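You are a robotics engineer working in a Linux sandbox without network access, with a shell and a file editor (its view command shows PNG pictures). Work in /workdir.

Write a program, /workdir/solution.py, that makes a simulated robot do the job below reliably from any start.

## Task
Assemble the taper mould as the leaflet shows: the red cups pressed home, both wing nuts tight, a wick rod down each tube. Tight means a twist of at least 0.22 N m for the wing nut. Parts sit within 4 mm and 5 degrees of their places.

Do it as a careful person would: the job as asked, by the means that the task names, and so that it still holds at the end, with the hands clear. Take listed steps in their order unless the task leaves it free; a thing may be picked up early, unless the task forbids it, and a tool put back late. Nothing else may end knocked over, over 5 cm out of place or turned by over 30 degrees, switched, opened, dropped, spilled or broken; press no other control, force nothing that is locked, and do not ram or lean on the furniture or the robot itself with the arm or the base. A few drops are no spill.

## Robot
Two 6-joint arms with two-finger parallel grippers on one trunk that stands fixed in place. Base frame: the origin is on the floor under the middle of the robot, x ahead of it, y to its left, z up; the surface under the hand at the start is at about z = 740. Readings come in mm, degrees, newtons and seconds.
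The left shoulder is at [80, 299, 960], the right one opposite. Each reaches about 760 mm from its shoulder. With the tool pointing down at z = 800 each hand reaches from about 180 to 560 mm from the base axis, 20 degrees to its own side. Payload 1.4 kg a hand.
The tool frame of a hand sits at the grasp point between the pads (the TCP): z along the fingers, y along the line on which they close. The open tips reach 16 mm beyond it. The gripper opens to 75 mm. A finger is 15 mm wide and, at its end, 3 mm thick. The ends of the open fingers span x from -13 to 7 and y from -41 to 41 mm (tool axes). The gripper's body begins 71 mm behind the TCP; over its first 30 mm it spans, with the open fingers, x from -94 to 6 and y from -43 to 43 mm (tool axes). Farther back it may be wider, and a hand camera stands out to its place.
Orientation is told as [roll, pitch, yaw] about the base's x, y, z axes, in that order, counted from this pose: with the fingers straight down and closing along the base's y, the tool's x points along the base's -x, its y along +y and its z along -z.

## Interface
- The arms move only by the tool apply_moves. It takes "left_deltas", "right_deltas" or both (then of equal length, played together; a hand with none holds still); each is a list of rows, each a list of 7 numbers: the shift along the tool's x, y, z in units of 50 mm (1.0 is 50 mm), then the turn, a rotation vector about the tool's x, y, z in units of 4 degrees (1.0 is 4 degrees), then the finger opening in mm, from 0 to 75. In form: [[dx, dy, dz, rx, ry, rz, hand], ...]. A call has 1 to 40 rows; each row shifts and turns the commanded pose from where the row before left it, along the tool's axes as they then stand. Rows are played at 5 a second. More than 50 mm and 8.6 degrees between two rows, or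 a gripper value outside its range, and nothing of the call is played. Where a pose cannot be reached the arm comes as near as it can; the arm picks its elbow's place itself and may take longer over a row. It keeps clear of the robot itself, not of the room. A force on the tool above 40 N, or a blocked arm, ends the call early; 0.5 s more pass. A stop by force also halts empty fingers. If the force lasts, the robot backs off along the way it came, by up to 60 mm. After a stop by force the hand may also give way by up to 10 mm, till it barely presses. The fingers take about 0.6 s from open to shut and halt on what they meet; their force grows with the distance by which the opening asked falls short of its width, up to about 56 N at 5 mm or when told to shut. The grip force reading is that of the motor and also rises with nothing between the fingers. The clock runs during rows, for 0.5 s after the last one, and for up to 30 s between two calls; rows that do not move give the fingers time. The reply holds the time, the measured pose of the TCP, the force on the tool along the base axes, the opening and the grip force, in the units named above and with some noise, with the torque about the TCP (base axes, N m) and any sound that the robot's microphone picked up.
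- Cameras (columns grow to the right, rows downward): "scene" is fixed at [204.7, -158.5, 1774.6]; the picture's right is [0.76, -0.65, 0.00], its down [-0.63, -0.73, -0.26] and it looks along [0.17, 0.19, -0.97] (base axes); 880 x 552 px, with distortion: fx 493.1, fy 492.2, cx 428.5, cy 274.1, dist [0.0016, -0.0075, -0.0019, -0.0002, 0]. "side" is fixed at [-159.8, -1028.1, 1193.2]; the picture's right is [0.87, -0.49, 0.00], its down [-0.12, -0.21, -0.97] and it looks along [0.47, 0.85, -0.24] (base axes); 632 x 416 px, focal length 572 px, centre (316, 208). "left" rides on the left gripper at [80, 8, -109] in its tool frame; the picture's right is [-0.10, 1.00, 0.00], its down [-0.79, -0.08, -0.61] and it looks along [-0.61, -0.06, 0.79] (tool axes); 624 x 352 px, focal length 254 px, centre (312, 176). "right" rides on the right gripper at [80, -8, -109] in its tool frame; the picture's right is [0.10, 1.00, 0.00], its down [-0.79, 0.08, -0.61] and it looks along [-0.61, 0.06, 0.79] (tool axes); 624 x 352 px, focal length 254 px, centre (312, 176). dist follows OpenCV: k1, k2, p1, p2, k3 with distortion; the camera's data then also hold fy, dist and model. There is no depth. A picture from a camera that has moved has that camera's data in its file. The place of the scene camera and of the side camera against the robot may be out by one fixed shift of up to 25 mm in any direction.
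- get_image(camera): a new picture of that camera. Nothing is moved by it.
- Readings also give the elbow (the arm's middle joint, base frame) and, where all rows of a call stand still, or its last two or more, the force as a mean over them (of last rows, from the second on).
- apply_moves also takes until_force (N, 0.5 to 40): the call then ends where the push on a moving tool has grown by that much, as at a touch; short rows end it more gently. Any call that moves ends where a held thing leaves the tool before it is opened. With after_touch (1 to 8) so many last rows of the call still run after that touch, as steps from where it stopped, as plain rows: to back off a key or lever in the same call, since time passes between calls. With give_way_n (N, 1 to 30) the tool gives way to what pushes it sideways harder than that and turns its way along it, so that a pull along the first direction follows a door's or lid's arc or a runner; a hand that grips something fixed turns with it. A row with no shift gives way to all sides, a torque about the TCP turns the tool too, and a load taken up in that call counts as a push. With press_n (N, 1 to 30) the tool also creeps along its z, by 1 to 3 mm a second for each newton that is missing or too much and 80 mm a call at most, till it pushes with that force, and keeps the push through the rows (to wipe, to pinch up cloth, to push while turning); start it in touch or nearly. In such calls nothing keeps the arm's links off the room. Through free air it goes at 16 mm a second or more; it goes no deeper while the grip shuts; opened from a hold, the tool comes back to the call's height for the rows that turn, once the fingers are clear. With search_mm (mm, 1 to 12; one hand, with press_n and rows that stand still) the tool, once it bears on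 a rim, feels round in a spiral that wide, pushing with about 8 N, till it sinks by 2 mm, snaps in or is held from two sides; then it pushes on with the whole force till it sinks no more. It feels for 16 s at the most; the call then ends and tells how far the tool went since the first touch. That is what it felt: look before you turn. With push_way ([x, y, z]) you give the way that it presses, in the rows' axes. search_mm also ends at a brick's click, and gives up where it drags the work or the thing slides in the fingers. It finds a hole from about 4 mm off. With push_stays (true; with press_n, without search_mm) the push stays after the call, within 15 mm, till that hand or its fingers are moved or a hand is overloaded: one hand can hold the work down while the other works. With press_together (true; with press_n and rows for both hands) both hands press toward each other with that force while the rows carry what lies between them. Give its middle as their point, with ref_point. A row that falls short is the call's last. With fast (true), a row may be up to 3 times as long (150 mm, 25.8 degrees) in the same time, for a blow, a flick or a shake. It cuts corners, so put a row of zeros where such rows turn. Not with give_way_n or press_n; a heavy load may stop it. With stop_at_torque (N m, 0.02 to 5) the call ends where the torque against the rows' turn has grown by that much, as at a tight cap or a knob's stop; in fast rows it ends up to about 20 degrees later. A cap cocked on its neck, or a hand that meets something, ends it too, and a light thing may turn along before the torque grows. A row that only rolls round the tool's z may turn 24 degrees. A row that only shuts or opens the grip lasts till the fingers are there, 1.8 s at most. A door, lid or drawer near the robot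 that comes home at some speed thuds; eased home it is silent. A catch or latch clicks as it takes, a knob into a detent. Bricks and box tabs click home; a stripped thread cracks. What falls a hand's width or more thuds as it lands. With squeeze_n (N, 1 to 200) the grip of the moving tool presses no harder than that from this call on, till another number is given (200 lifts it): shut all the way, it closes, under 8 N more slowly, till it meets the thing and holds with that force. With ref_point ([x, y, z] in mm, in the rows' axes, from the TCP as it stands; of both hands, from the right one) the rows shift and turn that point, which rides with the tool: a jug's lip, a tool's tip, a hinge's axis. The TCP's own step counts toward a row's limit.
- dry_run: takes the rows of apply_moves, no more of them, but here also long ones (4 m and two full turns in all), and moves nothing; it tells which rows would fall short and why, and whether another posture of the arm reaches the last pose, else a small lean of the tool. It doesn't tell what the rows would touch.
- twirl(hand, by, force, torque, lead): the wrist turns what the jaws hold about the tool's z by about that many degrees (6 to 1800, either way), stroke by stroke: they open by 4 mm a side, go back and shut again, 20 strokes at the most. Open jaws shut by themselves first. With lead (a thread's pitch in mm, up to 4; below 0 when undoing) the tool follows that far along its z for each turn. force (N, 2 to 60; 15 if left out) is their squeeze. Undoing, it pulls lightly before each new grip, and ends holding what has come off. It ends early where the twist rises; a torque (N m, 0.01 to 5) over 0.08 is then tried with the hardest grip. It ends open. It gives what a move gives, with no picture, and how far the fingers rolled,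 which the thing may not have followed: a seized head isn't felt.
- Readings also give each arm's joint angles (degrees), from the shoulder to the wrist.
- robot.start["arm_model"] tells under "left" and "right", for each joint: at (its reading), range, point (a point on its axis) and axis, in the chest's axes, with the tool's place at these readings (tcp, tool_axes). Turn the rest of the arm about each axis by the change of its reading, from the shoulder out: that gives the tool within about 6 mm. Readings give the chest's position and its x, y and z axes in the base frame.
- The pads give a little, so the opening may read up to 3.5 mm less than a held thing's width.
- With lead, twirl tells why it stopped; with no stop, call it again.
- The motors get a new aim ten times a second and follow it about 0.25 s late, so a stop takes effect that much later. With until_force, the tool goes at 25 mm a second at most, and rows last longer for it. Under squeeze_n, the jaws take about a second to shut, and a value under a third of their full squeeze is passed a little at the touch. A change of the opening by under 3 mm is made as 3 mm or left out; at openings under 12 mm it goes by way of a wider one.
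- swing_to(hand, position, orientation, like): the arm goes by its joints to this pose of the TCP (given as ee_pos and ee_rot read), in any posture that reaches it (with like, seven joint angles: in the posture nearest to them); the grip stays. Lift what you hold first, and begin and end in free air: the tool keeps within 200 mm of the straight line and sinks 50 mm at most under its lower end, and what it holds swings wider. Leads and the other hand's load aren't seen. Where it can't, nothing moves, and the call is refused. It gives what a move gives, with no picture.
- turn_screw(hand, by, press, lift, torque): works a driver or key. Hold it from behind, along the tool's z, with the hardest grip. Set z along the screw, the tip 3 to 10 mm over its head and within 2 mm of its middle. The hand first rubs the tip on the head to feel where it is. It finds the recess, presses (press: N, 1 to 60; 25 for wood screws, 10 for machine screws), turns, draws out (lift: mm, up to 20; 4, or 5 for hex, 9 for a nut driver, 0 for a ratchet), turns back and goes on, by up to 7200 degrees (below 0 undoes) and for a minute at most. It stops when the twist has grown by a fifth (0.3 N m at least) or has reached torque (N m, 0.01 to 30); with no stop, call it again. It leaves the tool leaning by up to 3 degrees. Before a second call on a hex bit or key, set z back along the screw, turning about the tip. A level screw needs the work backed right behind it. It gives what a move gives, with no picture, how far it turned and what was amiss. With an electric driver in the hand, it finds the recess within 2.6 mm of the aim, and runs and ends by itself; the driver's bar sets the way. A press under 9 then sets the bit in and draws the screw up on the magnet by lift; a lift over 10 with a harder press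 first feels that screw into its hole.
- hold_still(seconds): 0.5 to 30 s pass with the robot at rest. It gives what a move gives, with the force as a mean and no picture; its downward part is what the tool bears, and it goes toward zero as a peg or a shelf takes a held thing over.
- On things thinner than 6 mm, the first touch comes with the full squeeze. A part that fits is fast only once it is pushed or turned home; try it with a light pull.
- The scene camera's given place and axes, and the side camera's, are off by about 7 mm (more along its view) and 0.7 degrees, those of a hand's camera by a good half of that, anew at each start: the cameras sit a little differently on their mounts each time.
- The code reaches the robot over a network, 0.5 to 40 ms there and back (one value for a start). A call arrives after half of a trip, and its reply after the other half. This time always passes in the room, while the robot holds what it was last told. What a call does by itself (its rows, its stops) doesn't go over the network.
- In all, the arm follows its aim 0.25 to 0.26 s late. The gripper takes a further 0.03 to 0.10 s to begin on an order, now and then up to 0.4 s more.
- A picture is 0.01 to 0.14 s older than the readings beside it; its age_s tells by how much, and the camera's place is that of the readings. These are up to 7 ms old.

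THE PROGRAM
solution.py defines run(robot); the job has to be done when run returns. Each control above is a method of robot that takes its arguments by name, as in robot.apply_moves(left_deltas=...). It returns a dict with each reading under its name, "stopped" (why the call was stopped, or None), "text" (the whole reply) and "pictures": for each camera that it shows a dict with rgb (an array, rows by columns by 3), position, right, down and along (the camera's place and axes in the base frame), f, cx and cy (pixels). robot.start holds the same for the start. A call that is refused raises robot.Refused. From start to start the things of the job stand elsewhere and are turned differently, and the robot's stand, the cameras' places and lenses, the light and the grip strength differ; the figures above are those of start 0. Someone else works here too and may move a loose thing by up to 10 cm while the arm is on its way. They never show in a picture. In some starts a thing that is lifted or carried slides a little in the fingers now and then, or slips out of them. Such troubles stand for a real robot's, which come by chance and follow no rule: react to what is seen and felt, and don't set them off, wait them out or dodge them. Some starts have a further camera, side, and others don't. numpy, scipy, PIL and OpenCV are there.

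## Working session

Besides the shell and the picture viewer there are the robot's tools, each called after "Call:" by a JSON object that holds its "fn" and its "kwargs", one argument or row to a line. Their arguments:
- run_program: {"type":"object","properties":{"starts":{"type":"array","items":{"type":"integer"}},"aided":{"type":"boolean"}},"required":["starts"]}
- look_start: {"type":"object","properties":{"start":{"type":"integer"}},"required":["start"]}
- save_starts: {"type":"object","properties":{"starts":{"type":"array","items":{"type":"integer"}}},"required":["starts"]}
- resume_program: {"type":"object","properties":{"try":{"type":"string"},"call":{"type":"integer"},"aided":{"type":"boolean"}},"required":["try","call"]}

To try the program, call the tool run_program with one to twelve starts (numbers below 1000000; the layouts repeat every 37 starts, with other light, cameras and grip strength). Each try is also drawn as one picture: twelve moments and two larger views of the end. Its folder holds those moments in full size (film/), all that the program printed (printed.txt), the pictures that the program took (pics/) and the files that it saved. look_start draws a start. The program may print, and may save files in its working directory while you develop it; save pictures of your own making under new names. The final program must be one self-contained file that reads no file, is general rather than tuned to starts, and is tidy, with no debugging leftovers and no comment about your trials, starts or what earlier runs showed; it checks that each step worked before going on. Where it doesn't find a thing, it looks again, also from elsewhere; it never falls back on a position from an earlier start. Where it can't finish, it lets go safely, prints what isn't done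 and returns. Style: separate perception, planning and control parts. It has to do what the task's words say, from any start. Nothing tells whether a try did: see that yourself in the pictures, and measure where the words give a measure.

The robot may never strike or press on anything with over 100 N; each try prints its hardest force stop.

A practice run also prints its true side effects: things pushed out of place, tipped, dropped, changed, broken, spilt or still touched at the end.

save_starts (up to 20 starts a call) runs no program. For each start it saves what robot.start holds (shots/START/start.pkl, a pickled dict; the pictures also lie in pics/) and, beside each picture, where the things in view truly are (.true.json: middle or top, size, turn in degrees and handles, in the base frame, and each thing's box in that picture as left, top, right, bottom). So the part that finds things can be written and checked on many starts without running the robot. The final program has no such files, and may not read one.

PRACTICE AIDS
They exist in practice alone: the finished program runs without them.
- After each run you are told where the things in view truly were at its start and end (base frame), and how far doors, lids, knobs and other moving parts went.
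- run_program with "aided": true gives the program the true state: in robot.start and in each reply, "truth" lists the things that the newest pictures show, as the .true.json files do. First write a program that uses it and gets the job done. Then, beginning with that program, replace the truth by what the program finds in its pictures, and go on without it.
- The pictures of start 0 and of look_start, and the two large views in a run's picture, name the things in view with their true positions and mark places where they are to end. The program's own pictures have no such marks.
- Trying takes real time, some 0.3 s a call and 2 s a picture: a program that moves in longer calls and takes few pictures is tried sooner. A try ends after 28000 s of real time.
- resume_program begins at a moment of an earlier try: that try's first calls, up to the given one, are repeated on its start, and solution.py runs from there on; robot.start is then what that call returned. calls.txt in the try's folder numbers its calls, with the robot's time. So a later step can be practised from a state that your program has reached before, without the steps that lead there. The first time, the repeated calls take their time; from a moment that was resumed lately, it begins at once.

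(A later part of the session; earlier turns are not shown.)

```bash
cd /workdir/dev; cat src/p_job.py
```

```text
# ======================================================================================================
# The job
# ======================================================================================================

# Where each hand looks first, for the left one: the TCP's place, then the tool's tilt and roll in degrees.
SURVEY = (((-60, 260, 960), 0, 0), ((-20, 300, 960), 0, -90), ((-20, 300, 950), 5, 80), ((-40, 60, 950), 10, 0),
          ((-20, 60, 940), 15, -60), ((-60, 0, 930), 25, 50), ((-40, 150, 920), 0, 10))
SEARCH_POINTS = np.stack(grid([-160, 0, 150, 280], [-450, -225, 0, 225, 450], [MAT_TOP]), 1)
CLOSE_LOOKS = [175, 220, 290]
MISHAPS = (Interrupted, ValueError, LookupError, cv2.error)  # the latter ones from a fit that finds nothing to hold to
PARDONED = {CUP: 1, TUBE: 1, PLATE: 0, NUT: 1, ROD: 3}  # how often a grip may fail before a new one is preferred


class Job:
    def __init__(self, robot, board):
        self.robot, self.board, self.random = robot, board, np.random.default_rng(0)
        self.workspace = Workspace(self.board, self.random)
        arms = {side: Arm(robot, side, self.board, self.random) for side in SIDES}
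        self.planner = Planner(self.workspace, {side: arm.model for side, arm in arms.items()})
        self.hands = {side: Hand(arm, self.workspace, self.planner) for side, arm in arms.items()}
        self.first_looks = [self.overview] + [partial(self.survey, side) for side in SIDES]
        self.vain_searches = Counter()

    def hand(self, side):
        """The hand of a side, with the other one out of its way."""
        for other in self.hands.values():
            if other.arm.side != side:
                other.park()
        return self.hands[side]

    def overview(self):
        for hand in self.hands.values():
            hand.park()
        view = View(self.robot.get_image(camera="scene")["pictures"]["scene"], invert(self.board))
        for hand in self.hands.values():
            arm = hand.arm
            view.hide(link_pieces(arm.model.shoulder(), chain(arm.model.true_joints(arm.joints))[0]), 4)
            view.hide([carry(arm.tool, piece) for piece in hand_pieces(arm.width) + camera_pieces(arm.model.seat())], 4)
        view.camera = fit_camera([view], board_edges, view.camera, spread(20, 1.5), (10, 6, 3, 3)).frame
        if self.workspace.prepare(view, "scene"):
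            self.workspace.take_in(view)

    def survey(self, side):
        hand, mirror = self.hand(side), SIDES[side]
        model = hand.arm.model
        for place, tilt, roll in SURVEY:
            place = np.array(place) * (1, mirror, 1)
            x, y, _ = place - pos(model.shoulder())
            rotation = about(EZ, np.arctan2(y, x)) @ about(EY, -tilt * DEG) @ about(EZ, mirror * roll * DEG)
            hand.travel(raised(model, model.solve(pose(rotation @ FINGERS_DOWN, place))[0]), WIDE_OPEN)
            hand.observe()

    def inspect(self, point, poorness, distances, but=None):
        """Looks at a point from the best side that a hand can get to, and gives the view."""
        side, joints = self.planner.viewpoint(point, poorness, self.workspace.screens(but), distances)
        if side is None:
            return None
        hand = self.hand(side)
        hand.travel(joints, WIDE_OPEN)
        return hand.observe()

    def examine(self, part):
        """Takes a close look at a part from some other side."""
        way = unit(EZ + 0.7 * heading(self.random.uniform(0, 2 * np.pi)))
        return self.inspect(part.middle, lambda ways: 6 * (1 - ways @ way), CLOSE_LOOKS, part)

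    def search(self, kind):
        """Looks for the missing parts of a kind: from high above, where one was last, then all over the table."""
        workspace = self.workspace
        last, workspace.sought = workspace.lost.pop(kind, MAT_TOP * EZ) * (1, 1, 0) + MAT_TOP * EZ, kind
        self.overview()
        for point in [last, *SEARCH_POINTS[np.argsort(norm(SEARCH_POINTS - last))]]:
            workspace.clearest(kind)
            if not workspace.missing(kind):
                break
            way = unit(EZ + 0.3 * heading(self.random.uniform(0, 2 * np.pi)))
            self.inspect(point, lambda ways: 12 * (1 - ways @ way), [270, 330])
        workspace.sought = None
        self.vain_searches[kind] += workspace.missing(kind)
        if kind is PLATE and workspace.loose(PLATE):
            self.study(workspace.loose(PLATE)[0])
        workspace.lost.pop(kind, None)

    def study(self, plate):
        """Looks at the guide plate from several sides, since it may lean at any angle."""
        ways, views = unit(EZ + 0.6 * heading(yaw_of(plate.frame) + np.array([30, 150, 270]) * DEG)), plate.views[-1:]
        views += [self.inspect(plate.middle, lambda seen: 12 * (1 - seen @ way), [220, 270], plate) for way in ways]
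        self.workspace.refit_plate(plate, [view for view in views if view])

    def fetch(self, kind):
        """Takes the part of a kind that is easiest to go on with; a rod that has fallen comes first."""
        for other in KINDS:
            due = other in self.workspace.lost or (other is kind and not self.workspace.loose(kind))
            if due and self.workspace.missing(other):
                self.search(other)
        if not self.workspace.free_places(kind) or self.workspace.slack():
            return
        parts = self.workspace.clearest(kind)
        if not parts:
            raise Interrupted(f"a {kind.name} is nowhere to be seen")
        fallen = [part for part in parts if kind is ROD and not stands(part, ROD)]
        taking = self.planner.plan_taking(fallen) if fallen else Taking()
        if not np.isfinite(taking.cost) and len(fallen) < len(parts):
            taking = self.planner.plan_taking([part for part in parts if part not in fallen])
        if not np.isfinite(taking.cost):
            self.examine(parts[self.random.integers(len(parts))])
            raise Interrupted(f"no way to take a {kind.name}")
        part = taking.part
        if part.ambiguous and part.doubts < 4:
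            way = unit(axis_of(part.frame) + 0.2 * part.doubts * self.random.normal(size=3))
            part.doubts += 1
            self.inspect(part.middle, lambda ways: 12 * (1 - abs(ways @ way)), CLOSE_LOOKS, part)
        else:
            self.hand(taking.side).take(taking)

    def put(self, hand):
        """Puts a held part into its place, or down for a new grip if it has to be or if this grip fails."""
        side, part = hand.arm.side, hand.part
        handicap = 4 * REGRIP_COST * max(hand.failures - PARDONED[part.kind], part.ambiguous)
        putting = self.planner.plan_putting(side, part, hand.grip, handicap) if hand.failures < HOPELESS else Putting()
        if not np.isfinite(putting.cost):
            hand.put_down(self.planner.plan_riddance(side, part, hand.grip))
        elif putting.place is None:
            hand.put_down(putting)
        else:
            hand.insert(putting)

    def press(self, cup):
        taking = self.planner.plan_pressing(self.workspace.mounted(TUBE).get(cup.place, cup))
        if not np.isfinite(taking.cost):
            raise Interrupted("no way to press the cup")
        self.hand(taking.side).press(taking, cup)

    def tighten(self, nut):
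        turning = self.planner.plan_turning(nut)
        if not np.isfinite(turning.cost):
            raise Interrupted("no way to turn the nut")
        NutTurner(self.hand(turning.side), nut, turning).run()

    def take_out(self, part):
        """Takes a rod that only waits in a tube, or a part that sits awry."""
        part.fast = False
        taking = self.planner.plan_taking([part])
        if not np.isfinite(taking.cost):
            raise Interrupted(f"no way to take the {part.kind.name} out")
        self.hand(taking.side).take(taking)

    def step(self, kind):
        """Does the next thing for a kind of part."""
        holders, slack = [hand for hand in self.hands.values() if hand.part], self.workspace.slack()
        unchecked = [part for part in self.workspace.mounted(kind).values() if not part.checked]
        awry = [part for part in unchecked if part.doubts > 1]
        if self.first_looks:
            self.first_looks[0]()
            del self.first_looks[0]
        elif holders:
            self.put(holders[0])
        elif awry:
            self.take_out(awry[0])
        elif unchecked:
            self.workspace.confirm(unchecked[0], self.examine(unchecked[0]))
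        elif slack:
            {CUP: self.press, NUT: self.tighten, ROD: self.take_out}[slack[0].kind](slack[0])
        else:
            self.fetch(kind)

    def left(self, kind):
        """How many parts of a kind are still to do."""
        return kind.count - sum(part.checked and not part.slack for part in self.workspace.mounted(kind).values())

    def recover(self, kind):
        """Gets clear after a mishap. One with the guide plate may have upset the tubes."""
        for hand in self.hands.values():
            if not hand.parked:
                hand.recover()
        for tube in self.workspace.mounted(TUBE).values():
            tube.checked &= kind is not PLATE

    def work(self):
        """Mounts the parts in the leaflet's order, till all are in or one kind has taken too many tries."""
        steps, mishaps = Counter(), Counter()
        while kind := next(filter(self.left, ORDER), None):
            if steps[kind] > 40 + 20 * kind.count or mishaps[kind] > 20 + 6 * kind.count or self.vain_searches[kind] > 3:
                return
            steps[kind] += 1
            try:
                self.step(kind)
            except (*MISHAPS, self.robot.Refused) as mishap:
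                print(f"Trying again: {mishap}.")
                mishaps[kind] += 1
                self.recover(kind)

    def end(self):
        """Leaves the hands empty and clear of the work."""
        for hand in sorted(self.hands.values(), key=lambda hand: hand.part is None):
            for _ in range(3):
                try:
                    if hand.part:
                        hand.put_down(self.planner.plan_riddance(hand.arm.side, hand.part, hand.grip))
                    hand.park()
                except (*MISHAPS, self.robot.Refused):
                    hand.recover()


def look_for_board(robot):
    for camera in ("scene", "scene", "left", "right"):
        board = find_board(robot.get_image(camera=camera)["pictures"][camera])
        if board is not None:
            return board
    return None


def run(robot):
    board = look_for_board(robot)
    if board is None:
        print("Nothing is done: the board with the mould is nowhere to be seen.")
        return
    job = Job(robot, board)
    try:
        job.work()
    finally:
        job.end()
    undone = [f"{job.left(kind)} x {kind.name}" for kind in ORDER if job.left(kind)]
    print("Not done: " + ", ".join(undone) if undone else "The mould is assembled.")
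```

```bash
cd /workdir/dev; cat src/a_geometry.py src/b_shapes.py
```

```text
"""Assembles the taper mould: cups, tubes, guide plate, wing nuts, wick rods, in the leaflet's order.

The parts of this file: geometry, kinematics, perception, planning, control, and the job itself.
Lengths are in mm and angles in radians. Unless a name says otherwise, places are told in the board's
frame: the origin lies under the middle of the mould base, y runs along the mould and z is the height
above the floor. A pose is a 4 x 4 matrix.
"""
import copy
from collections import Counter
from dataclasses import dataclass, field, replace
from functools import partial

import cv2
import numpy as np
from scipy.spatial import ConvexHull
from scipy.spatial.transform import Rotation

# ======================================================================================================
# Geometry
# ======================================================================================================

DEG = np.pi / 180
EX, EY, EZ = np.eye(3)


def norm(v):
    return np.linalg.norm(v, axis=-1)


def unit(v):
    v = np.asarray(v, float)
    return v / (norm(v)[..., None] + 1e-12)


def angle_between(a, b):
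    return np.arccos(np.clip((unit(a) * unit(b)).sum(-1), -1, 1))


def turn(vector):
    """Rotation matrices of rotation vectors."""
    vector = np.array(vector, float)
    return Rotation.from_rotvec(vector.reshape(-1, 3)).as_matrix().reshape(vector.shape[:-1] + (3, 3))


def turn_vector(matrix):
    return Rotation.from_matrix(np.array(matrix).reshape(-1, 3, 3)).as_rotvec().reshape(matrix.shape[:-2] + (3,))


def about(axis, angle):
    return turn(np.asarray(angle, float)[..., None] * axis)


def pose(rotation=np.eye(3), position=(0, 0, 0)):
    rotation, position = np.asarray(rotation, float), np.asarray(position, float)
    result = np.zeros(np.broadcast_shapes(rotation.shape[:-2], position.shape[:-1]) + (4, 4))
    result[..., :3, :3], result[..., :3, 3], result[..., 3, 3] = rotation, position, 1
    return result


def rot(frame):
    return frame[..., :3, :3]


def pos(frame):
    return frame[..., :3, 3]


def axis_of(frame):
    return frame[..., :3, 2]


def yaw_of(frame):
    return np.arctan2(frame[..., 1, 0], frame[..., 0, 0])


def invert(frame):
    back = np.swapaxes(rot(frame), -1, -2)
    return pose(back, -(back @ pos(frame)[..., None])[..., 0])


def carry(frame, points):
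    """Points given in a frame, told in the frame's parent."""
    points = np.asarray(points, float)
    if points.ndim == 1:
        return rot(frame) @ points + pos(frame)
    return points @ np.swapaxes(rot(frame), -1, -2) + pos(frame)[..., None, :]


def shifted(frame, shift):
    return pose(rot(frame), pos(frame) + shift)


def nudged(frame, step):
    """A frame shifted by step[:3] and turned about its own origin by step[3:], along the parent's axes."""
    return pose(turn(step[..., 3:]) @ rot(frame), pos(frame) + step[..., :3])


def difference(a, b):
    """The step that nudges frame b onto frame a."""
    return np.concatenate([pos(a) - pos(b), turn_vector(rot(a) @ np.swapaxes(rot(b), -1, -2))], -1)


def blend(a, b, share):
    return nudged(a, np.asarray(share, float)[..., None] * difference(b, a))


def swing(a, b):
    """The shortest rotation that takes direction a to direction b."""
    normal = np.cross(unit(a), unit(b))
    if norm(normal) < 1e-9:
        normal = np.cross(a, EX if abs(unit(a)[0]) < 0.9 else EY)
    return turn(unit(normal) * angle_between(a, b))


def heading(angle):
    angle = np.asarray(angle, float)
    return np.stack([np.cos(angle), np.sin(angle), np.zeros_like(angle)], -1)


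def grid(*axes):
    """All combinations of the values, as one flat array for each axis."""
    return [a.ravel() for a in np.meshgrid(*axes, indexing="ij")]


def corners(low, high):
    return np.stack(grid(*zip(low, high)), 1).astype(float)


# ======================================================================================================
# Shapes: the board, the parts and the hand, as convex pieces given by their vertices
# ======================================================================================================


def cylinder(radius, low, high, centre=(0, 0), sides=32):
    ring = radius * heading(np.arange(sides) * 2 * np.pi / sides) + (*centre, 0)
    return np.r_[ring + low * EZ, ring + high * EZ]


def slab(outline, thickness):
    """A flat piece with this outline in x and z."""
    return np.array([(x, y, z) for x, z in outline for y in (-thickness / 2, thickness / 2)], float)


def mirrored(outline):
    return [(-x, z) for x, z in outline]


def faces(piece):
    """The planes round a piece; a point's height over them is negative inside."""
    return np.unique(ConvexHull(piece).equations.round(4), axis=0)


def skin(pieces, step):
    """Points that lie about a step apart just under the surface."""
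    points = []
    for piece in pieces:
        low, high, planes = piece.min(0), piece.max(0), faces(piece)
        counts = np.ceil((high - low) / step)
        inner = np.stack(grid(*(a + (np.arange(n) + 0.5) * (b - a) / n for a, b, n in zip(low, high, counts))), 1)
        height = (inner @ planes[:, :3].T + planes[:, 3]).max(1)
        points.append(inner[(height <= 0) & (height > -step)])
    return np.concatenate(points)


def wireframe(pieces, step):
    """Points along the edges of the pieces, at most a step apart."""
    points = []
    for piece in pieces:
        hull = ConvexHull(piece)
        for face, (triangle, neighbours) in enumerate(zip(hull.simplices, hull.neighbors)):
            for corner, other in enumerate(neighbours):
                if other > face and norm(hull.equations[face] - hull.equations[other]) > 1e-6:
                    a, b = piece[np.delete(triangle, corner)]
                    points.append(np.linspace(a, b, int(norm(b - a) / step) + 2))
    return np.unique(np.concatenate(points).round(2), axis=0)


def bounds(pieces, margin=0.0):
    return np.array([(piece.min(0) - margin, piece.max(0) + margin) for piece in pieces]).reshape(-1, 2, 3)


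TABLE_TOP, MAT_TOP, BASE_TOP, BLOCK_TOP, POST_TOP, STUD_TOP = 740.0, 753.0, 767.0, 777.0, 845.0, 871.0
TUBE_TOP = 867.0
THREAD_START, THREAD_END, THREAD_PITCH = 866.0, 858.3, 1.25  # heights of a nut's hub
SOCKETS, STUDS, RACK_HOLES = (-78.0, -26.0, 26.0, 78.0), (-132.0, 132.0), (-96.0, -26.0, 44.0, 116.0)
BOARD = corners((-150, -380, TABLE_TOP), (170, 380, MAT_TOP))
MAT = corners((-145, -375, TABLE_TOP), (165, 375, MAT_TOP - 0.8))
BASE = corners((-39.6, -149.6, MAT_TOP), (39.6, 149.6, BASE_TOP - 0.8))
BLOCK = corners((-28, -110, BASE_TOP), (28, 110, BLOCK_TOP))
RACK = corners((-114.7, -333, MAT_TOP), (129.7, -307, 798))
RESTS = [corners((94, y - 5, MAT_TOP), (160, y + 5, 767)) for y in (-102, 102)]
PEGS = [(x, 320, 8.5, 772) for x in (-95, -25, 45, 115)] + [(x, -225, 3, 762) for x in (-39, 59)]
POSTS = [cylinder(radius, BASE_TOP, top, (0, y), 12) for y in STUDS for radius, top in ((8, POST_TOP), (4, STUD_TOP))]

# Colour contrasts: weights of log R, G, B whose sum is lower on the thing than round it.
GREEN, OFF_GREEN, RED, BLUE = (2, -2, 0), (-1, 2, -1), (-1, 1, 0), (1, 0, -1)
BRASS, WOOD, DARK, BRIGHT = (-0.5, -0.5, 1), (-2, 2, 0), (0.4, 0.4, 0.4), (0, 0, -0.8)
LIT_WOOD, HOLE_IN_WOOD, MIRROR = (-0.8, 0, 0), (0.8, 0, 0), (0, 0, -1.2)


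@dataclass(eq=False)
class Kind:
    """A kind of part. Its z is the axis that points up in the finished mould."""

    name: str
    count: int
    colour: tuple
    pieces: list
    rests: list  # the directions of the part that can point up when it lies on something level
    round: bool = False  # alike at any turn about z; the others are alike after half a turn
    grain: float = 3.0  # the size of the smallest features that tell its pose
    coloured: float = 0.94  # the share of its width that shows its colour; a tube's sides mirror the table
    stout: int = None  # how many of its pieces, from the first on, are more than a wire

    def __post_init__(self):
        self.vertices = np.concatenate(self.pieces)
        shown = [piece * (self.coloured, self.coloured, 1) for piece in self.pieces[:self.stout]]
        self.skin = skin(shown, 0.7 * self.grain).astype(np.float32)
        self.wires = wireframe(self.pieces, 6).astype(np.float32)
        self.body = wireframe(self.pieces[:self.stout], 6)
        self.middle = self.skin.mean(0)
        self.radius = norm(self.body - self.middle).max()


@dataclass(eq=False)
class Part:
    kind: Kind
    frame: np.ndarray
    views: list = field(default_factory=list)  # the latest pictures that show it where it is
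    place: int = None  # the number of its place, once it is in the mould
    sharp: bool = False  # whether its pose has been fitted to these views
    assurance: float = 0.0  # how sure it is which end of a cup is the open one, up to 1
    clarity: float = 1.0  # the share of its outline that the views show where it was fitted
    fast: bool = False  # whether a cup has been pressed home, a nut tightened, or a rod put in for good
    checked: bool = False  # whether it has been seen in its place since it was last handled
    doubts: int = 0  # how many looks in a row have left it in doubt, or shown it sitting awry in its place

    @property
    def slack(self):
        return self.place is not None and self.kind in (CUP, NUT, ROD) and not self.fast

    @property
    def doubtful(self):
        """A patch of the table's wood may pass for a nut by its colour, but not by its outline."""
        return self.kind is NUT and self.place is None and self.clarity < 0.45

    @property
    def ambiguous(self):
        """Whether it is a lying cup whose open end isn't known yet."""
        return self.kind is CUP and self.assurance < 0.5 and self.tilt > 20 * DEG

    @property
    def middle(self):
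        return carry(self.frame, self.kind.middle)

    @property
    def pieces(self):
        return [carry(self.frame, piece) for piece in self.kind.pieces]

    @property
    def tilt(self):
        return angle_between(axis_of(self.frame), EZ)

    def overlap(self, other):
        """The share of this part that lies inside another."""
        points = carry(invert(other.frame) @ self.frame, self.kind.skin)
        heights = [(points @ planes[:, :3].T + planes[:, 3]).max(1) for planes in map(faces, other.kind.pieces)]
        return (np.min(heights, 0) < 1).mean()


WING = [(7.9, -2.9), (14.9, 0.2), (18.95, 8.1), (17, 15.4), (11.7, 14.2), (7.3, 6.2)]
HUB = np.r_[cylinder(8.4, -5.3, 0, sides=20)[:20], cylinder(7.2, 0, 6.3, sides=20)[20:]]
FLAG, FLAG_TAB = [(14.9, -7), (14.9, 4.6), (9, 10.65)], [(10.6, -7), (4.9, -14.3)]
PLATE_OUTLINE = [(i * x, j * y) for x, y in ((150, 17), (145, 22)) for i in (-1, 1) for j in (-1, 1)]

CUP = Kind("cup", 4, RED, [cylinder(16, -15, 15)], [EZ, EX], round=True)
TUBE = Kind("tube", 4, BRIGHT, [cylinder(12, -41, 41)], [EZ, EX], round=True, coloured=0.65)
PLATE = Kind("guide plate", 1, BRIGHT, [np.array([(x, y, z) for x, y in PLATE_OUTLINE for z in (-4.0, 4.0)])], [EZ],
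             grain=8.0, coloured=1.0)
NUT = Kind("wing nut", 2, BRASS, [HUB, slab(WING, 3.1), slab(mirrored(WING), 3.1)],
           unit([EZ, (0, 0.875, -0.485), (0.27, 0.96, -0.09), (-0.27, 0.96, -0.09)]), grain=2.0, coloured=1.0)
ROD = Kind("wick rod", 4, BLUE, [slab(FLAG + mirrored(FLAG), 5.5), slab(FLAG_TAB + mirrored(FLAG_TAB), 5),
                                 cylinder(1.5, -103.3, -14, sides=8)], unit([EY, (1, 0, 0.14)]), grain=2.0, stout=2)
KINDS = (PLATE, CUP, ROD, NUT, TUBE)
ORDER = (CUP, TUBE, PLATE, NUT, ROD)  # as on the leaflet
PLACES = {
    CUP: [pose(position=(0, y, BASE_TOP + 15)) for y in SOCKETS],
    TUBE: [pose(position=(0, y, 826.0)) for y in SOCKETS],
    PLATE: [pose(about(EZ, np.pi / 2), (0, 0, POST_TOP + 4))],
    NUT: [pose(position=(0, y, THREAD_START)) for y in STUDS],
    ROD: [pose(position=(0, y, 874.0)) for y in SOCKETS],
}

# A finger by its levels from the tip on: z, the x of its back, its thickness. Its front is flat.
FINGER_LEVELS = ((16, -3, 2.5), (12.5, -7.5, 3), (-12, -30, 7.5), (-50, -64, 25), (-71, -88, 25))
FINGER_FRONT = 6.0
FINGER_PAD = np.array([(x, 0, z) for z, back, _ in FINGER_LEVELS[:3] for x in (back, FINGER_FRONT)])
FINGER_OUTLINE = np.array([(6.18, 21.56, -46), (6.09, 7.54, -12.35), (5.8, 2.94, 14.57), (5.3, 0.35, 16.48),
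                           (-7.43, -0.46, 12.56), (-44.06, 1.66, -28)])
HAND_BODY = [corners((-94, -43, -90), (6, 43, -68)), cylinder(32, -196, -90, (-44, 0), 10)]
WIDE_OPEN = 75.0


def finger_pieces(opening):
    return [np.array([(x, side * (opening / 2 + y), z) for z, back, thickness in levels
                      for x in (back, FINGER_FRONT) for y in (0, thickness)])
            for side in (1, -1) for levels in (FINGER_LEVELS[:3], FINGER_LEVELS[2:])]


def hand_pieces(opening):
    return finger_pieces(opening) + HAND_BODY


def camera_pieces(seat):
    housing = carry(seat, corners((-14, -14, -26), (14, 14, 1)))
    return [housing, np.r_[corners((-20, -7, -124), (-18, 7, -108)), carry(seat, corners((-7, 0, -26), (7, 8, -12)))]]


PLATFORM = corners((-250, -420, 810), (160, 420, 893))


def link_pieces(shoulder, points):
    """Rough boxes round the arm's links, from the points of its joints."""
    cube, joints = corners((-38, -38, -38), (38, 38, 38)), carry(shoulder, points)
    return [np.r_[cube + a, cube + b] for a, b in zip(joints[1:4], joints[2:5])] + [1.6 * cube + joints[4]]
```

```bash
cd /workdir/dev; cat src/i_plans.py
```

```text
# ======================================================================================================
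# Planning: grips and moves
# ======================================================================================================

ENTRY = {CUP: 15.0, TUBE: 18.0, PLATE: 31.0, NUT: 16.0, ROD: 103.0}  # from where a part is lowered into its place
FINGER_ROOM, RELEASE_ROOM = 8.0, 5.0  # between each open finger and the part
ROOMS = ((FINGER_ROOM, 0.0), (FINGER_ROOM / 2, LAST_RESORT))  # for taking a part, with their costs
REGRIP_COST = 8.0
ROD_FALL = 6.0  # how far a rod may drop into its tube when it is let go
# For turning, a nut is held by its hub, with the tool tipped so that the wrist stays over the stud.
HUB_GRIP = pose(about(EY, -15 * DEG) @ FINGERS_DOWN, 1.5 * EZ) @ pose(position=(-1, 0, -13.5))
SWEEP, WING_ROOM = 95 * DEG, 52.0


@dataclass
class Grips:
    """Ways to hold a part: the tool's poses in the part's frame, and how poor each is."""

    tools: np.ndarray
    costs: np.ndarray

    def __getitem__(self, chosen):
        return Grips(self.tools[chosen], self.costs[chosen])


def make_grips(*families):
    """Each family: the turns about the part's z, x and y, the points taken and the pads' points, with costs."""
    tools, costs = [], []
    for spin, skew, tilt_range, points, pads in families:
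        tilts = np.arange(*tilt_range, 7.5) * DEG
        turned = about(EZ, spin * DEG) @ about(EX, skew * DEG) @ about(EY, tilts) @ FINGERS_DOWN
        for *point, point_cost in points:
            for x, z, pad_cost in pads:
                tools.append(pose(turned, point) @ pose(position=(-x, 0, -z)))
                costs += [point_cost + pad_cost + abs(skew) / 10] * len(turned)
    return Grips(np.concatenate(tools), np.array(costs))


ALL_ROUND = (-180, 180)
TIP_PADS = [(-1, 10, 0), (-0.5, 12, 0.6), (-7, 7.5, 0.3), (-6, 10, 1.0), (2.5, 12.5, 1.2)]
EDGE_PADS = [(4.3, 14.2, 2.5), (1, 13.8, 2), (-3.8, 12.4, 2)]  # for a flag that lies flat
PLATE_POINTS = [(x, 0, 0, (x / 75) ** 2) for x in range(-120, 121, 30)]
# With one finger in a hole, a hand that has to lean far over still gets a good hold of the plate, by the web beside it.
PLATE_WEB = 14.0
WEB_POINTS = [(x, side * (22 - PLATE_WEB / 2), 0, 1 + (x / 50) ** 2) for x in SOCKETS for side in (1, -1)]
GRIPS = {
    CUP: make_grips((0, 0, ALL_ROUND, [(0, 0, 5, 0), (0, 0, 9, 0.3)], [(-1, 10, 0.2), (-3, 6, 0), (-1, 12.5, 1.5)])),
    TUBE: make_grips((0, 0, ALL_ROUND, [(0, 0, 25, 0), (0, 0, 8, 0.5)], [(-1, 9, 0.6), (-3, 3, 0), (-1, 12, 1.8)])),
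    PLATE: make_grips(*[(0, skew, (-30, 31), PLATE_POINTS, [(-2, 7, 0.3), (-4, 1, 0)]) for skew in (0, 14, -14)],
                      (0, 0, (-30, 31), PLATE_POINTS, [(-1, 12, 1), (0, 13.3, 2)]),
                      *[(0, skew, (-30, 8), WEB_POINTS, [(-1.5, 8, 0), (-0.5, 10.5, 1)]) for skew in (26, -26)],
                      *[(0, skew, (-30, 8), WEB_POINTS, [(-1, 10.5, 2), (0, 12.5, 4)]) for skew in (0, 14, -14)]),
    NUT: make_grips((0, 0, ALL_ROUND, [(0, 0, 0.5, 0)], TIP_PADS[:2]),
                    (90, 0, ALL_ROUND, [(0, 0, 8.1, 1)], [(-2, 7, 0)])),
    ROD: make_grips((0, 0, ALL_ROUND, [(0, 0, 3, 0)], [(-1, 9, 0)]),
                    (90, 0, ALL_ROUND, [(0, 0, 0, 1)], TIP_PADS[:3] + EDGE_PADS)),
}


def tool_attitudes(yaw, skew, tilt):
    """The tool's orientations for angles in degrees: its heading, then how it leans along its y and its x."""
    return about(EZ, yaw * DEG) @ about(EX, skew * DEG) @ about(EY, tilt * DEG) @ FINGERS_DOWN


def pinches(part, any_way):
    """Grips across a squat part or a rod's flag as it lies: along its x, or from any side."""
    yaw, skew, tilt = (grid(range(0, 360, 15), (0, -12, 12, -24, 24), range(-48, 49, 12)) if any_way
                       else grid((0, 180), [0], range(-48, 49, 4)))
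    rotations = tool_attitudes(yaw + yaw_of(part.frame) / DEG + 90, skew, tilt)
    points, closing = carry(part.frame, part.kind.body), rotations[..., 1]
    spans = closing @ points.T
    ends = np.stack([np.exp((sign * spans - (sign * spans).max(1, keepdims=True)) / 0.7) for sign in (1, -1)], 1)
    contacts = ends @ points / ends.sum(-1, keepdims=True)
    opposed = angle_between(contacts[:, 0] - contacts[:, 1], closing) < 28 * DEG
    contacts = np.where(opposed[:, None, None], contacts, points.mean(0) if part.kind is ROD else part.middle)
    lowest = np.take_along_axis(contacts, contacts[..., 2:].argmin(1)[:, None], 1)[:, 0]
    lowest += closing * ((spans.max(1) + spans.min(1)) / 2 - (lowest * closing).sum(1))[:, None]
    sideways = np.arange(-10, 11, 2.0)[:, None, None] * unit(np.cross(closing, EZ))
    tools = shifted(pose(rotations, lowest) @ pose(position=(2, 0, -7)), sideways)
    clearances = tip_clearance(tools, np.ptp(spans, axis=1) + 2 * FINGER_ROOM)
    tools = shifted(tools, np.maximum(1 - clearances, 0)[..., None] * EZ)
    edges = faces(FINGER_PAD[:, ::2])
    margins = -(carry(invert(tools), contacts)[..., ::2] @ edges[:, :2].T + edges[:, 2]).max(-1).max(-1)
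    best = (np.minimum(margins, 4) - 0.01 * norm(sideways)).argmax(0), np.arange(len(yaw))
    costs = 3.0 * ~opposed + abs(np.sin(yaw * DEG)) + np.maximum(2.5 - margins[best], 0) ** 2 / 2
    off_wire = (abs(closing @ axis_of(part.frame)) < 0.8) | (part.kind is not ROD)
    return Grips(invert(part.frame) @ tools[best], costs)[(margins[best] > -0.5) & off_wire]


def tip_clearance(tools, openings):
    """How high the fingertips stay over the ground as they open this wide."""
    sides = (np.asarray(openings)[..., None] / 2 + 3) * np.array([-1, -0.5, 0.5, 1])
    points = (carry(tools, FINGER_PAD)[..., None, :, :] + sides[..., None, None] * tools[..., None, None, :3, 1])
    return (points[..., 2] - ground(points)).min((-1, -2))


def widths(kind, tools):
    """How wide a part is between the fingers, for poses of the tool in its frame."""
    by_web = (kind is PLATE) & (abs(carry(tools, 10 * EZ)[..., 1]) > 9)
    return np.where(by_web, PLATE_WEB, np.ptp(tools[..., :3, 1] @ kind.body.T, axis=-1))


def displaced(grip, meant, actual):
    """The grip that results from another tool pose than was meant; the fingers centre the part and square it."""
    return grip @ nudged(np.eye(4), difference(invert(meant) @ actual, np.eye(4)) * (1, 0, 1, 0, 1, 0))


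@dataclass
class Taking:
    """A plan to take a part, with the cost of all that follows from it."""

    cost: float = np.inf
    side: str = None
    part: Part = None
    tool: np.ndarray = None
    grip: np.ndarray = None  # the tool's pose in the part's frame once the fingers have shut
    room: float = FINGER_ROOM

    @property
    def opening(self):
        return widths(self.part.kind, invert(self.part.frame) @ self.tool) + 2 * self.room


@dataclass
class Putting:
    """A plan to put a held part into a place, or down somewhere; for good, or for a new grip."""

    cost: float = np.inf
    goal: np.ndarray = None
    place: int = None
    for_good: bool = False


@dataclass
class Turning:
    """A plan to turn a nut. The hand rolls round an axis that leans toward its shoulder as far as it has to."""

    cost: float = np.inf
    side: str = None
    azimuth: float = 0.0
    lean: float = 0.0

    @property
    def attitude(self):
        return about(EZ, self.azimuth) @ about(EY, -self.lean)

    def tools(self, centre, rolls):
        return pose(self.attitude @ about(EZ, rolls), centre) @ HUB_GRIP

    def roll(self, tool):
        return yaw_of(self.attitude.T @ rot(tool @ invert(HUB_GRIP)))

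    def first_roll(self, nut):
        """The roll farthest back at which the wings lie between the fingers."""
        return SWEEP - (SWEEP + self.azimuth - yaw_of(nut.frame)) % np.pi


def spins(kind, free=False):
    """The turns about a part's z that make no difference."""
    return pose(about(EZ, np.arange(0, 360, 15 if kind.round or free else 180) * DEG))


def lift_height(part):
    """How far a part has to be lifted straight up before it can be carried off."""
    if stands(part, ROD):
        return ENTRY[ROD] if abs(part.frame[1, 3]) < BASE[:, 1].max() else RACK[:, 2].max() - MAT_TOP + 7
    return 30.0


def cheapest(plans):
    return min(plans, key=lambda plan: plan.cost)


class Planner:
    """Chooses the arm, the grip and the way of each move."""

    def __init__(self, workspace, models):
        self.workspace, self.models = workspace, models
        self.used_rests = []  # those of the part that is being worked on; none is used twice

    def obstacles(self, but=None):
        """All but one part, each with the room under it, since the hand comes from above.

        Once the guide plate is on, it and the tubes are as firm as a floor.
        """
        parts = [part for part in self.workspace.parts if part is not but]
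        firm = [part for part in parts if part.place is not None and part.kind in (PLATE, TUBE)
                and self.workspace.mounted(PLATE)]
        room = [self.workspace.platform + np.sign(PLATFORM - PLATFORM.mean(0)) * 12] + (self.workspace.leaflet or [])
        loose = [column(piece) for part in parts if part not in firm for piece in part.pieces]
        return Obstacles(loose + FIXTURES + room, FLOORS + [column(part.pieces[0]) for part in firm])

    def rate(self, side, tools, openings, rise, obstacles, costs, keep=3, target=None):
        """For a table of tool poses, the cheapest of each column that can be reached from straight above.

        The hand has to be clear of the obstacles whether open or shut, and of the target while it is open.
        Gives the costs and the rows.
        """
        model, shape = self.models[side], tools.shape[:2]
        costs = np.where(slant(tools) < 62 * DEG, costs + np.zeros(shape), np.inf)
        live = np.isfinite(costs)
        ends = np.stack(model.solve(shifted(tools[live], np.array([0, rise])[:, None, None] * EZ), 1)[:2])
        costs[live] += strain(ends[:, 0]) + strain(ends[:, 1]) / 2 + ends[0, 0, :, 5] ** 2 / 5
        openings = openings + np.zeros(shape)
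        checked = ~np.isfinite(costs) | (openings > WIDE_OPEN)
        costs[checked] = np.inf
        for _ in range(4):
            rank = np.argsort(np.argsort(np.where(checked, np.inf, costs), 0), 0)
            due = ~checked & (rank < keep) & (costs < np.where(checked, costs, np.inf).min(0) - 0.2)
            if due.any():
                way = shifted(tools[due], np.array([0, 0.4, 1])[:, None, None] * rise * EZ)
                joints = inverse(invert(model.shoulder()) @ way)[0]
                wide = arm_balls(model, joints, openings[due])
                shut = arm_balls(model, joints[:2], np.maximum(openings[due] - 2.3 * FINGER_ROOM, 0))
                gaps = obstacles.gaps(np.r_[wide, shut], at_work=True).min(0)
                costs[due] += crowding(gaps if target is None else np.minimum(gaps, target.gaps(wide).min(0)))
                checked |= due
        costs[~checked] = np.inf
        return costs.min(0), costs.argmin(0)

    def takings(self, side, part, grips, obstacles):
        """The cost of taking a part with each grip, and the tool's poses for it.

        Either end of a lying tube may become its top. The fingers may come askew to the flag of a standing rod;
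        they turn it as they shut.
        """
        kind, frame = part.kind, part.frame
        if kind.round and part.tilt > 3 * DEG:
            frame = pose(about(EZ, np.arctan2(frame[1, 2], frame[0, 2])) @ about(EY, part.tilt), pos(frame))
        turns = spins(kind, free=stands(part, ROD)) if grips is GRIPS[kind] else (invert(frame) @ part.frame)[None]
        if kind is TUBE and not stands(part, TUBE):
            turns = np.r_[turns, turns @ pose(about(EX, np.pi))]
        tools = (frame @ turns)[:, None] @ grips.tools
        skew = np.arcsin(abs(tools[..., 2, 1]).clip(0, 1))
        costs = np.where(skew < 40 * DEG, (skew / (25 * DEG)) ** 2 + (slant(tools) / (45 * DEG)) ** 2, np.inf)
        if stands(part, ROD):
            askew = abs(turns[:, 1, :1]) * np.where(abs(grips.tools[:, 1, 1]) > 0.5, 1, 10)
            costs += np.where(askew < 0.8, 2 * askew ** 2, np.inf)
        sizes, best = widths(kind, turns[:, None] @ grips.tools), (np.full(len(grips.costs), np.inf), 0)
        target = None if kind is PLATE else Obstacles(part.pieces, [])
        for room, penalty in ROOMS:
            if best[0].min() > LAST_RESORT:
                rated = self.rate(side, tools, sizes + 2 * room, lift_height(part), obstacles,
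                                  costs + grips.costs + penalty, target=target)
                best = np.minimum(best[0], rated[0]), np.where(rated[0] < best[0], rated[1], best[1])
        return best[0], tools[best[1], np.arange(len(grips.costs))]

    def fittings(self, side, kind, place, grips, obstacles):
        """The cost of putting a part into its place with each grip, and the part's poses for it."""
        goals = PLACES[kind][place] @ spins(kind, free=kind is NUT)
        tools = goals[:, None] @ grips.tools
        costs = (slant(tools) / (25 * DEG if kind in (CUP, NUT) else 35 * DEG)) ** 2
        costs += (norm(pos(grips.tools)[:, :2]) / 28) ** 2 * (kind is PLATE)
        costs[slant(tools) > (33 if kind is NUT else 53) * DEG] = np.inf
        openings = widths(kind, grips.tools) + 2 * RELEASE_ROOM
        tools = shifted(tools, ROD_FALL * (kind is ROD) * EZ)
        costs, rows = self.rate(side, tools, openings, max(ENTRY[kind], 25), obstacles, costs)
        return costs, goals[rows]

    def spots(self, part):
        """Free places on the mat to put a part down at: some that both arms reach, and some handy for each."""
        x, y = grid(np.arange(-120, 141, 15.0), np.arange(-270, 281, 15.0))
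        places = np.c_[x, y]
        boxes = bounds(self.workspace.pieces(part) + FIXTURES + [BASE] + RESTS)[..., :2]
        room = norm(np.maximum(boxes[:, 0] - places[:, None], places[:, None] - boxes[:, 1]).clip(0)).min(1)
        room = room - min(part.kind.radius, 25)
        costs = np.where(room > 8, 4 * np.maximum(1 - room / 45, 0) ** 2, np.inf)
        reaches = np.array([norm(places - pos(model.shoulder())[:2]) for model in self.models.values()])
        chosen = []
        for awkwardness in [reaches.max(0), abs(reaches[0] - 400), abs(reaches[1] - 400)] * 3:
            best = np.argmin(costs + awkwardness / 50)
            if np.isfinite(costs[best]):
                chosen.append(np.r_[places[best], MAT_TOP])
                costs[norm(places - places[best]) < 40] = np.inf
        return chosen

    def has_room(self, part, frames):
        balls = np.pad(carry(frames, part.kind.wires), ((0, 0), (0, 0), (0, 1)))
        return Obstacles(self.workspace.pieces(part) + FIXTURES, []).gaps(balls) > 8

    def rests(self, part):
        """Groups of poses in which a part could wait for a new grip, the most useful first."""
        def free(frames):
            used = np.array(self.used_rests + [part.frame])[:, None]
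            again = (norm(pos(frames) - pos(used)) < 20) & (angle_between(axis_of(frames), axis_of(used)) < 25 * DEG)
            return frames[self.has_room(part, frames) & ~again.any(0)]

        kind = part.kind
        if kind is ROD:
            yield [PLACES[ROD][place] for place in self.workspace.free_places(ROD)]
        spots = self.spots(part)
        for rotation in [swing(up, EZ) for up in kind.rests[:2]] * bool(spots):
            yaws = np.arange(12) * 150 if rotation[2, 2] < 0.99 else [0] if kind.round else (0, 90, 45, 135)
            frames = np.array([pose(about(EZ, yaw * DEG) @ rotation, spot) for spot in spots for yaw in yaws])
            frames = lowered(kind, shifted(frames, -rot(frames) @ kind.middle))
            yield free(frames[(ground(carry(frames, kind.wires)) == MAT_TOP).all(1)])

    def settings(self, side, kind, rest, grips, obstacles):
        """The cost of putting a part down with each grip so that it comes to a rest, and its poses for it.

        A squat part may be let go tipped, and the plate on a long edge; they right themselves. A rod may wait in a
        tube turned in any way.
        """
        in_tube = stands(Part(kind, rest), ROD)
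        turns = spins(kind, free=in_tube)
        frames, tips = (rest @ turns)[:, None], np.array([0, 10, 19, 26, 32, 37])[:, None, None] * DEG
        if kind in (TUBE, ROD) or (kind is CUP and axis_of(rest)[2] < 0.9):
            tips = tips[:1]
        tools = frames @ grips.tools
        tippings = unit(np.cross(axis_of(tools), -EZ)) * np.minimum(tips, slant(tools))[..., None]
        rotations = turn(tippings @ np.outer(rest[:3, 0], rest[:3, 0]) if kind is PLATE else tippings) @ rot(frames)
        positions = carry(rest, kind.middle) - rotations @ kind.middle
        positions[..., 2] = carry(rest, kind.vertices)[:, 2].min() - (rotations[..., 2, :] @ kind.vertices.T).min(-1)
        goals = pose(rotations, positions).reshape(-1, len(grips.costs), 4, 4)
        tools = goals @ grips.tools
        costs = np.repeat((tips[:, 0] / (17 * DEG)) ** 2, len(turns), 0) + (slant(tools) / (45 * DEG)) ** 2
        openings = widths(kind, grips.tools) + 2 * RELEASE_ROOM
        falls = np.maximum(1 - tip_clearance(tools, openings), 0)
        goals = shifted(goals, falls[..., None] * EZ)
        tools = shifted(goals @ grips.tools, ROD_FALL * in_tube * EZ)
        costs = np.where((abs(tools[..., 2, 1]) < 0.6) & (falls < 8), costs + (falls / 2.5) ** 2, np.inf)
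        costs, rows = self.rate(side, tools, openings, lift_height(Part(kind, rest)), obstacles, costs, keep=5)
        return costs, goals[rows, np.arange(len(rows))]

    def finishes(self, side, kind, grips, obstacles):
        """For each grip, the best way straight into a free place.

        Rods fill the tube farthest from the rack first. A tube that has drawn a cup out goes back to that socket.
        """
        parked = [place for place, part in self.workspace.mounted(kind).items()
                  if part.slack and (kind is ROD or part.doubts)]
        free = sorted(self.workspace.free_places(kind) + parked * (self.workspace.held is None))
        urgent = [place for place, cup in self.workspace.mounted(CUP).items() if cup.slack and place in free]
        options = [(*self.fittings(side, kind, place, grips, obstacles), place)
                   for place in (free[-1:] if kind is ROD else urgent or free)]
        return [cheapest(Putting(costs[i], goals[i], place, True) for costs, goals, place in options)
                for i in range(len(grips.costs))]

    def prospect(self, part, obstacles, finish_costs):
        """The cost of going on with a part that waits somewhere, by the better arm."""
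        pinched = part.kind is NUT and part.tilt > 30 * DEG
        grips = pinches(part, False) if pinched else GRIPS[part.kind]
        awry = slant(grips.tools) / DEG
        righting = np.where(awry < (86 if pinched else 76), 4 + (np.maximum(awry - 55, 0) / 12) ** 2, 2 * REGRIP_COST)
        righting += LAST_RESORT * (part.kind is ROD)
        return min((self.takings(side, part, grips, obstacles)[0]
                    + np.minimum(np.inf if pinched else finish_costs[side], REGRIP_COST + righting)).min()
                   for side in self.models)

    def detours(self, side, part, grips, obstacles, finish_costs):
        """For each grip, the best way to put a part down so that either arm can go on from there."""
        kind, best = part.kind, [Putting()] * len(grips.costs)
        for rests in self.rests(part):
            found = 0
            for rest in rests:
                costs, goals = self.settings(side, kind, rest, grips, obstacles)
                if np.isfinite(costs).any():
                    waiting = Part(kind, rest)
                    prospect = min(self.prospect(waiting, obstacles, finish_costs), 2 * LAST_RESORT)
                    place = next((i for i, frame in enumerate(PLACES[kind]) if frame is rest), None)
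                    best = [cheapest([old, Putting(REGRIP_COST + cost + prospect, goal, place)])
                            for old, cost, goal in zip(best, costs, goals)]
                    found += prospect < REGRIP_COST + (4 if axis_of(rest)[2] > 0.9 else 8)
                    if found > 2:
                        return best
            if found:
                break
        return best

    def finish_costs(self, kind, obstacles):
        """For each side and grip, the cost of getting a held part into its place; a rod may wait in a tube first."""
        costs, waits = {}, [PLACES[ROD][place] for place in self.workspace.free_places(ROD) if kind is ROD]
        for side in self.models:
            direct = [putting.cost for putting in self.finishes(side, kind, GRIPS[kind], obstacles)]
            later = [REGRIP_COST + 2 + self.settings(side, kind, wait, GRIPS[kind], obstacles)[0] for wait in waits]
            costs[side] = np.min([direct] + later, 0)
        return costs

    def plan_taking(self, parts, sides=SIDES):
        """The best way to take one of these parts of a kind: for its place if that can be, else for a detour."""
        kind, obstacles = parts[0].kind, {part: self.obstacles(but=part) for part in parts}
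        finish_costs, best = self.finish_costs(kind, obstacles[parts[0]]), Taking()
        for any_way in (False, True)[:1 if kind in (TUBE, PLATE) or stands(parts[0], ROD) else 2]:
            options = []
            for part in parts:
                grips = pinches(part, any_way) if any_way or (kind is NUT and part.tilt > 30 * DEG) else GRIPS[kind]
                options += [(side, part, grips, *self.takings(side, part, grips, obstacles[part]))
                            for side in sides if len(grips.costs)]
            for side, part, grips, costs, tools in options:
                if grips is GRIPS[kind]:
                    totals = costs + finish_costs[side]
                    i = totals.argmin()
                    best = cheapest([best, Taking(totals[i], side, part, tools[i], grips.tools[i])])
            for side, part, grips, costs, tools in sorted(options, key=lambda option: option[3].min()):
                if best.cost > REGRIP_COST + costs.min() + 4:
                    chosen = np.argsort(costs)[:min(70, np.isfinite(costs).sum())]
                    detours = self.detours(side, part, grips[chosen], obstacles[part], finish_costs)
                    best = cheapest([best] + [Taking(costs[i] + detour.cost, side, part, tools[i], grips.tools[i])
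                                              for i, detour in zip(chosen, detours)])
            if best.cost < LAST_RESORT:
                break
        return best

    def revised(self, plan, before):
        """A plan to take a part that seemed to have another pose before, made to fit the latest picture."""
        part = plan.part
        if part not in self.workspace.parts:
            raise Interrupted("the part isn't where it was")
        self.workspace.sharpen(part)
        change, ideal = difference(part.frame, before), part.frame @ invert(before) @ plan.tool
        tools = np.stack([ideal, pose(rot(plan.tool), pos(ideal))])[int(stands(part, ROD)):]
        rooms, penalties = np.array(ROOMS).T[..., None]
        costs, rows = self.rate(plan.side, np.stack([tools, tools]), plan.opening + 2 * (rooms - plan.room),
                                lift_height(part), self.obstacles(but=part), penalties)
        slight = norm(change[:3]) < 2.5 and norm(change[3:]) < 8 * DEG
        worse = costs.min() > LAST_RESORT * (1 + plan.cost // LAST_RESORT)
        if norm(change[:3]) > 15 or norm(change[3:]) > 15 * DEG or (worse and not slight):
            raise Interrupted("the part lies otherwise than it seemed")
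        chosen = 0 if costs[0] < costs[-1] + 0.5 else -1
        plan.tool, plan.room = tools[chosen], rooms[rows[chosen], 0]
        plan.grip = displaced(plan.grip, ideal, plan.tool)
        return plan

    def plan_turning(self, nut):
        obstacles, centre, plans = self.obstacles(but=nut), pos(PLACES[NUT][nut.place]) - 3 * EZ, []
        for side, model in self.models.items():
            x, y, _ = centre - pos(model.shoulder())
            for lean in np.arange(0, 17, 2) * DEG:
                plan = Turning(0.0, side, np.arctan2(y, x), lean)
                tools = plan.tools(centre, np.linspace(-SWEEP, SWEEP, 13))
                plan.cost = self.rate(side, tools[None], WING_ROOM, 15, obstacles, (lean / (8 * DEG)) ** 2)[0].max()
                plans.append(plan)
        return cheapest(plans)

    def viewpoint(self, point, poorness, screens, distances):
        """The side and the joints for a close look at a point; poorness rates the directions to the camera."""
        *angles, distance = grid(range(0, 360, 15), (-25, 0, 25), range(-45, 46, 15), distances)
        rotations, obstacles, best = tool_attitudes(*angles), self.obstacles(), (2 * LAST_RESORT, None, None)
        for side in SIDES:
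            seat = self.models[side].seat()
            tools = pose(rotations, point) @ pose(position=-carry(seat, distance[:, None] * (0, -0.1, 1)))
            eyes = pos(tools @ seat)
            costs = poorness(unit(eyes - point)) + 20 * screened(point, eyes, screens) + distance / 50
            costs += np.where(pos(tools)[:, 2] > point[2] + 30, (slant(tools) / (45 * DEG)) ** 2, np.inf)
            cost, row = self.rate(side, tools[:, None], WIDE_OPEN, 10, obstacles, costs[:, None], keep=20)
            best = min(best, (cost[0], side, self.models[side].solve(tools[row[0]])[0]), key=lambda entry: entry[0])
        return best[1:]

    def plan_pressing(self, part):
        """The most upright way to grip a part that sits in its place."""
        plans, grips = [], GRIPS[part.kind]
        for side in self.models:
            costs, tools = self.takings(side, part, grips, self.obstacles(but=part))
            costs += (slant(tools) / (15 * DEG)) ** 2
            plans.append(Taking(costs.min(), side, part, tools[costs.argmin()], grips.tools[costs.argmin()]))
        return cheapest(plans)

    def plan_putting(self, side, part, grip, handicap=0.0):
        """The best way on with a part that is held with this pose of the tool in its frame.

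        The handicap counts against putting it straight into its place.
        """
        grips, obstacles = Grips(grip[None], np.zeros(1)), self.obstacles(but=part)
        plans = self.finishes(side, part.kind, grips, obstacles)
        plans[0].cost += handicap
        if plans[0].cost > REGRIP_COST + 4:
            plans += self.detours(side, part, grips, obstacles, self.finish_costs(part.kind, obstacles))
        return cheapest(plans)

    def plan_riddance(self, side, part, grip):
        """The last resort for a held part: to be let go over a free spot, so that it falls and topples least."""
        kind, spots = part.kind, np.array(self.spots(part))
        rotations = tool_attitudes(*grid(range(0, 360, 15), (-25, 0, 25), range(-45, 46, 15)))[:, None] @ rot(grip).T
        goals = lowered(kind, pose(rotations, spots - rotations @ kind.middle).reshape(-1, 4, 4))
        opening = widths(kind, grip) + 2 * RELEASE_ROOM
        goals = shifted(goals, np.maximum(3 - tip_clearance(goals @ grip, opening), 0)[:, None] * EZ)
        costs = ((carry(goals, kind.middle)[:, 2] - MAT_TOP) / 4 + unrest(kind, goals) / (30 * DEG)
                 + (slant(goals @ grip) / (45 * DEG)) ** 2 + LAST_RESORT * ~self.has_room(part, goals))
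        cost, row = self.rate(side, (goals @ grip)[:, None], opening, 30, self.obstacles(but=part), costs[:, None], 60)
        return Putting(cost[0], goals[row[0] if np.isfinite(cost[0]) else costs.argmin()])
```

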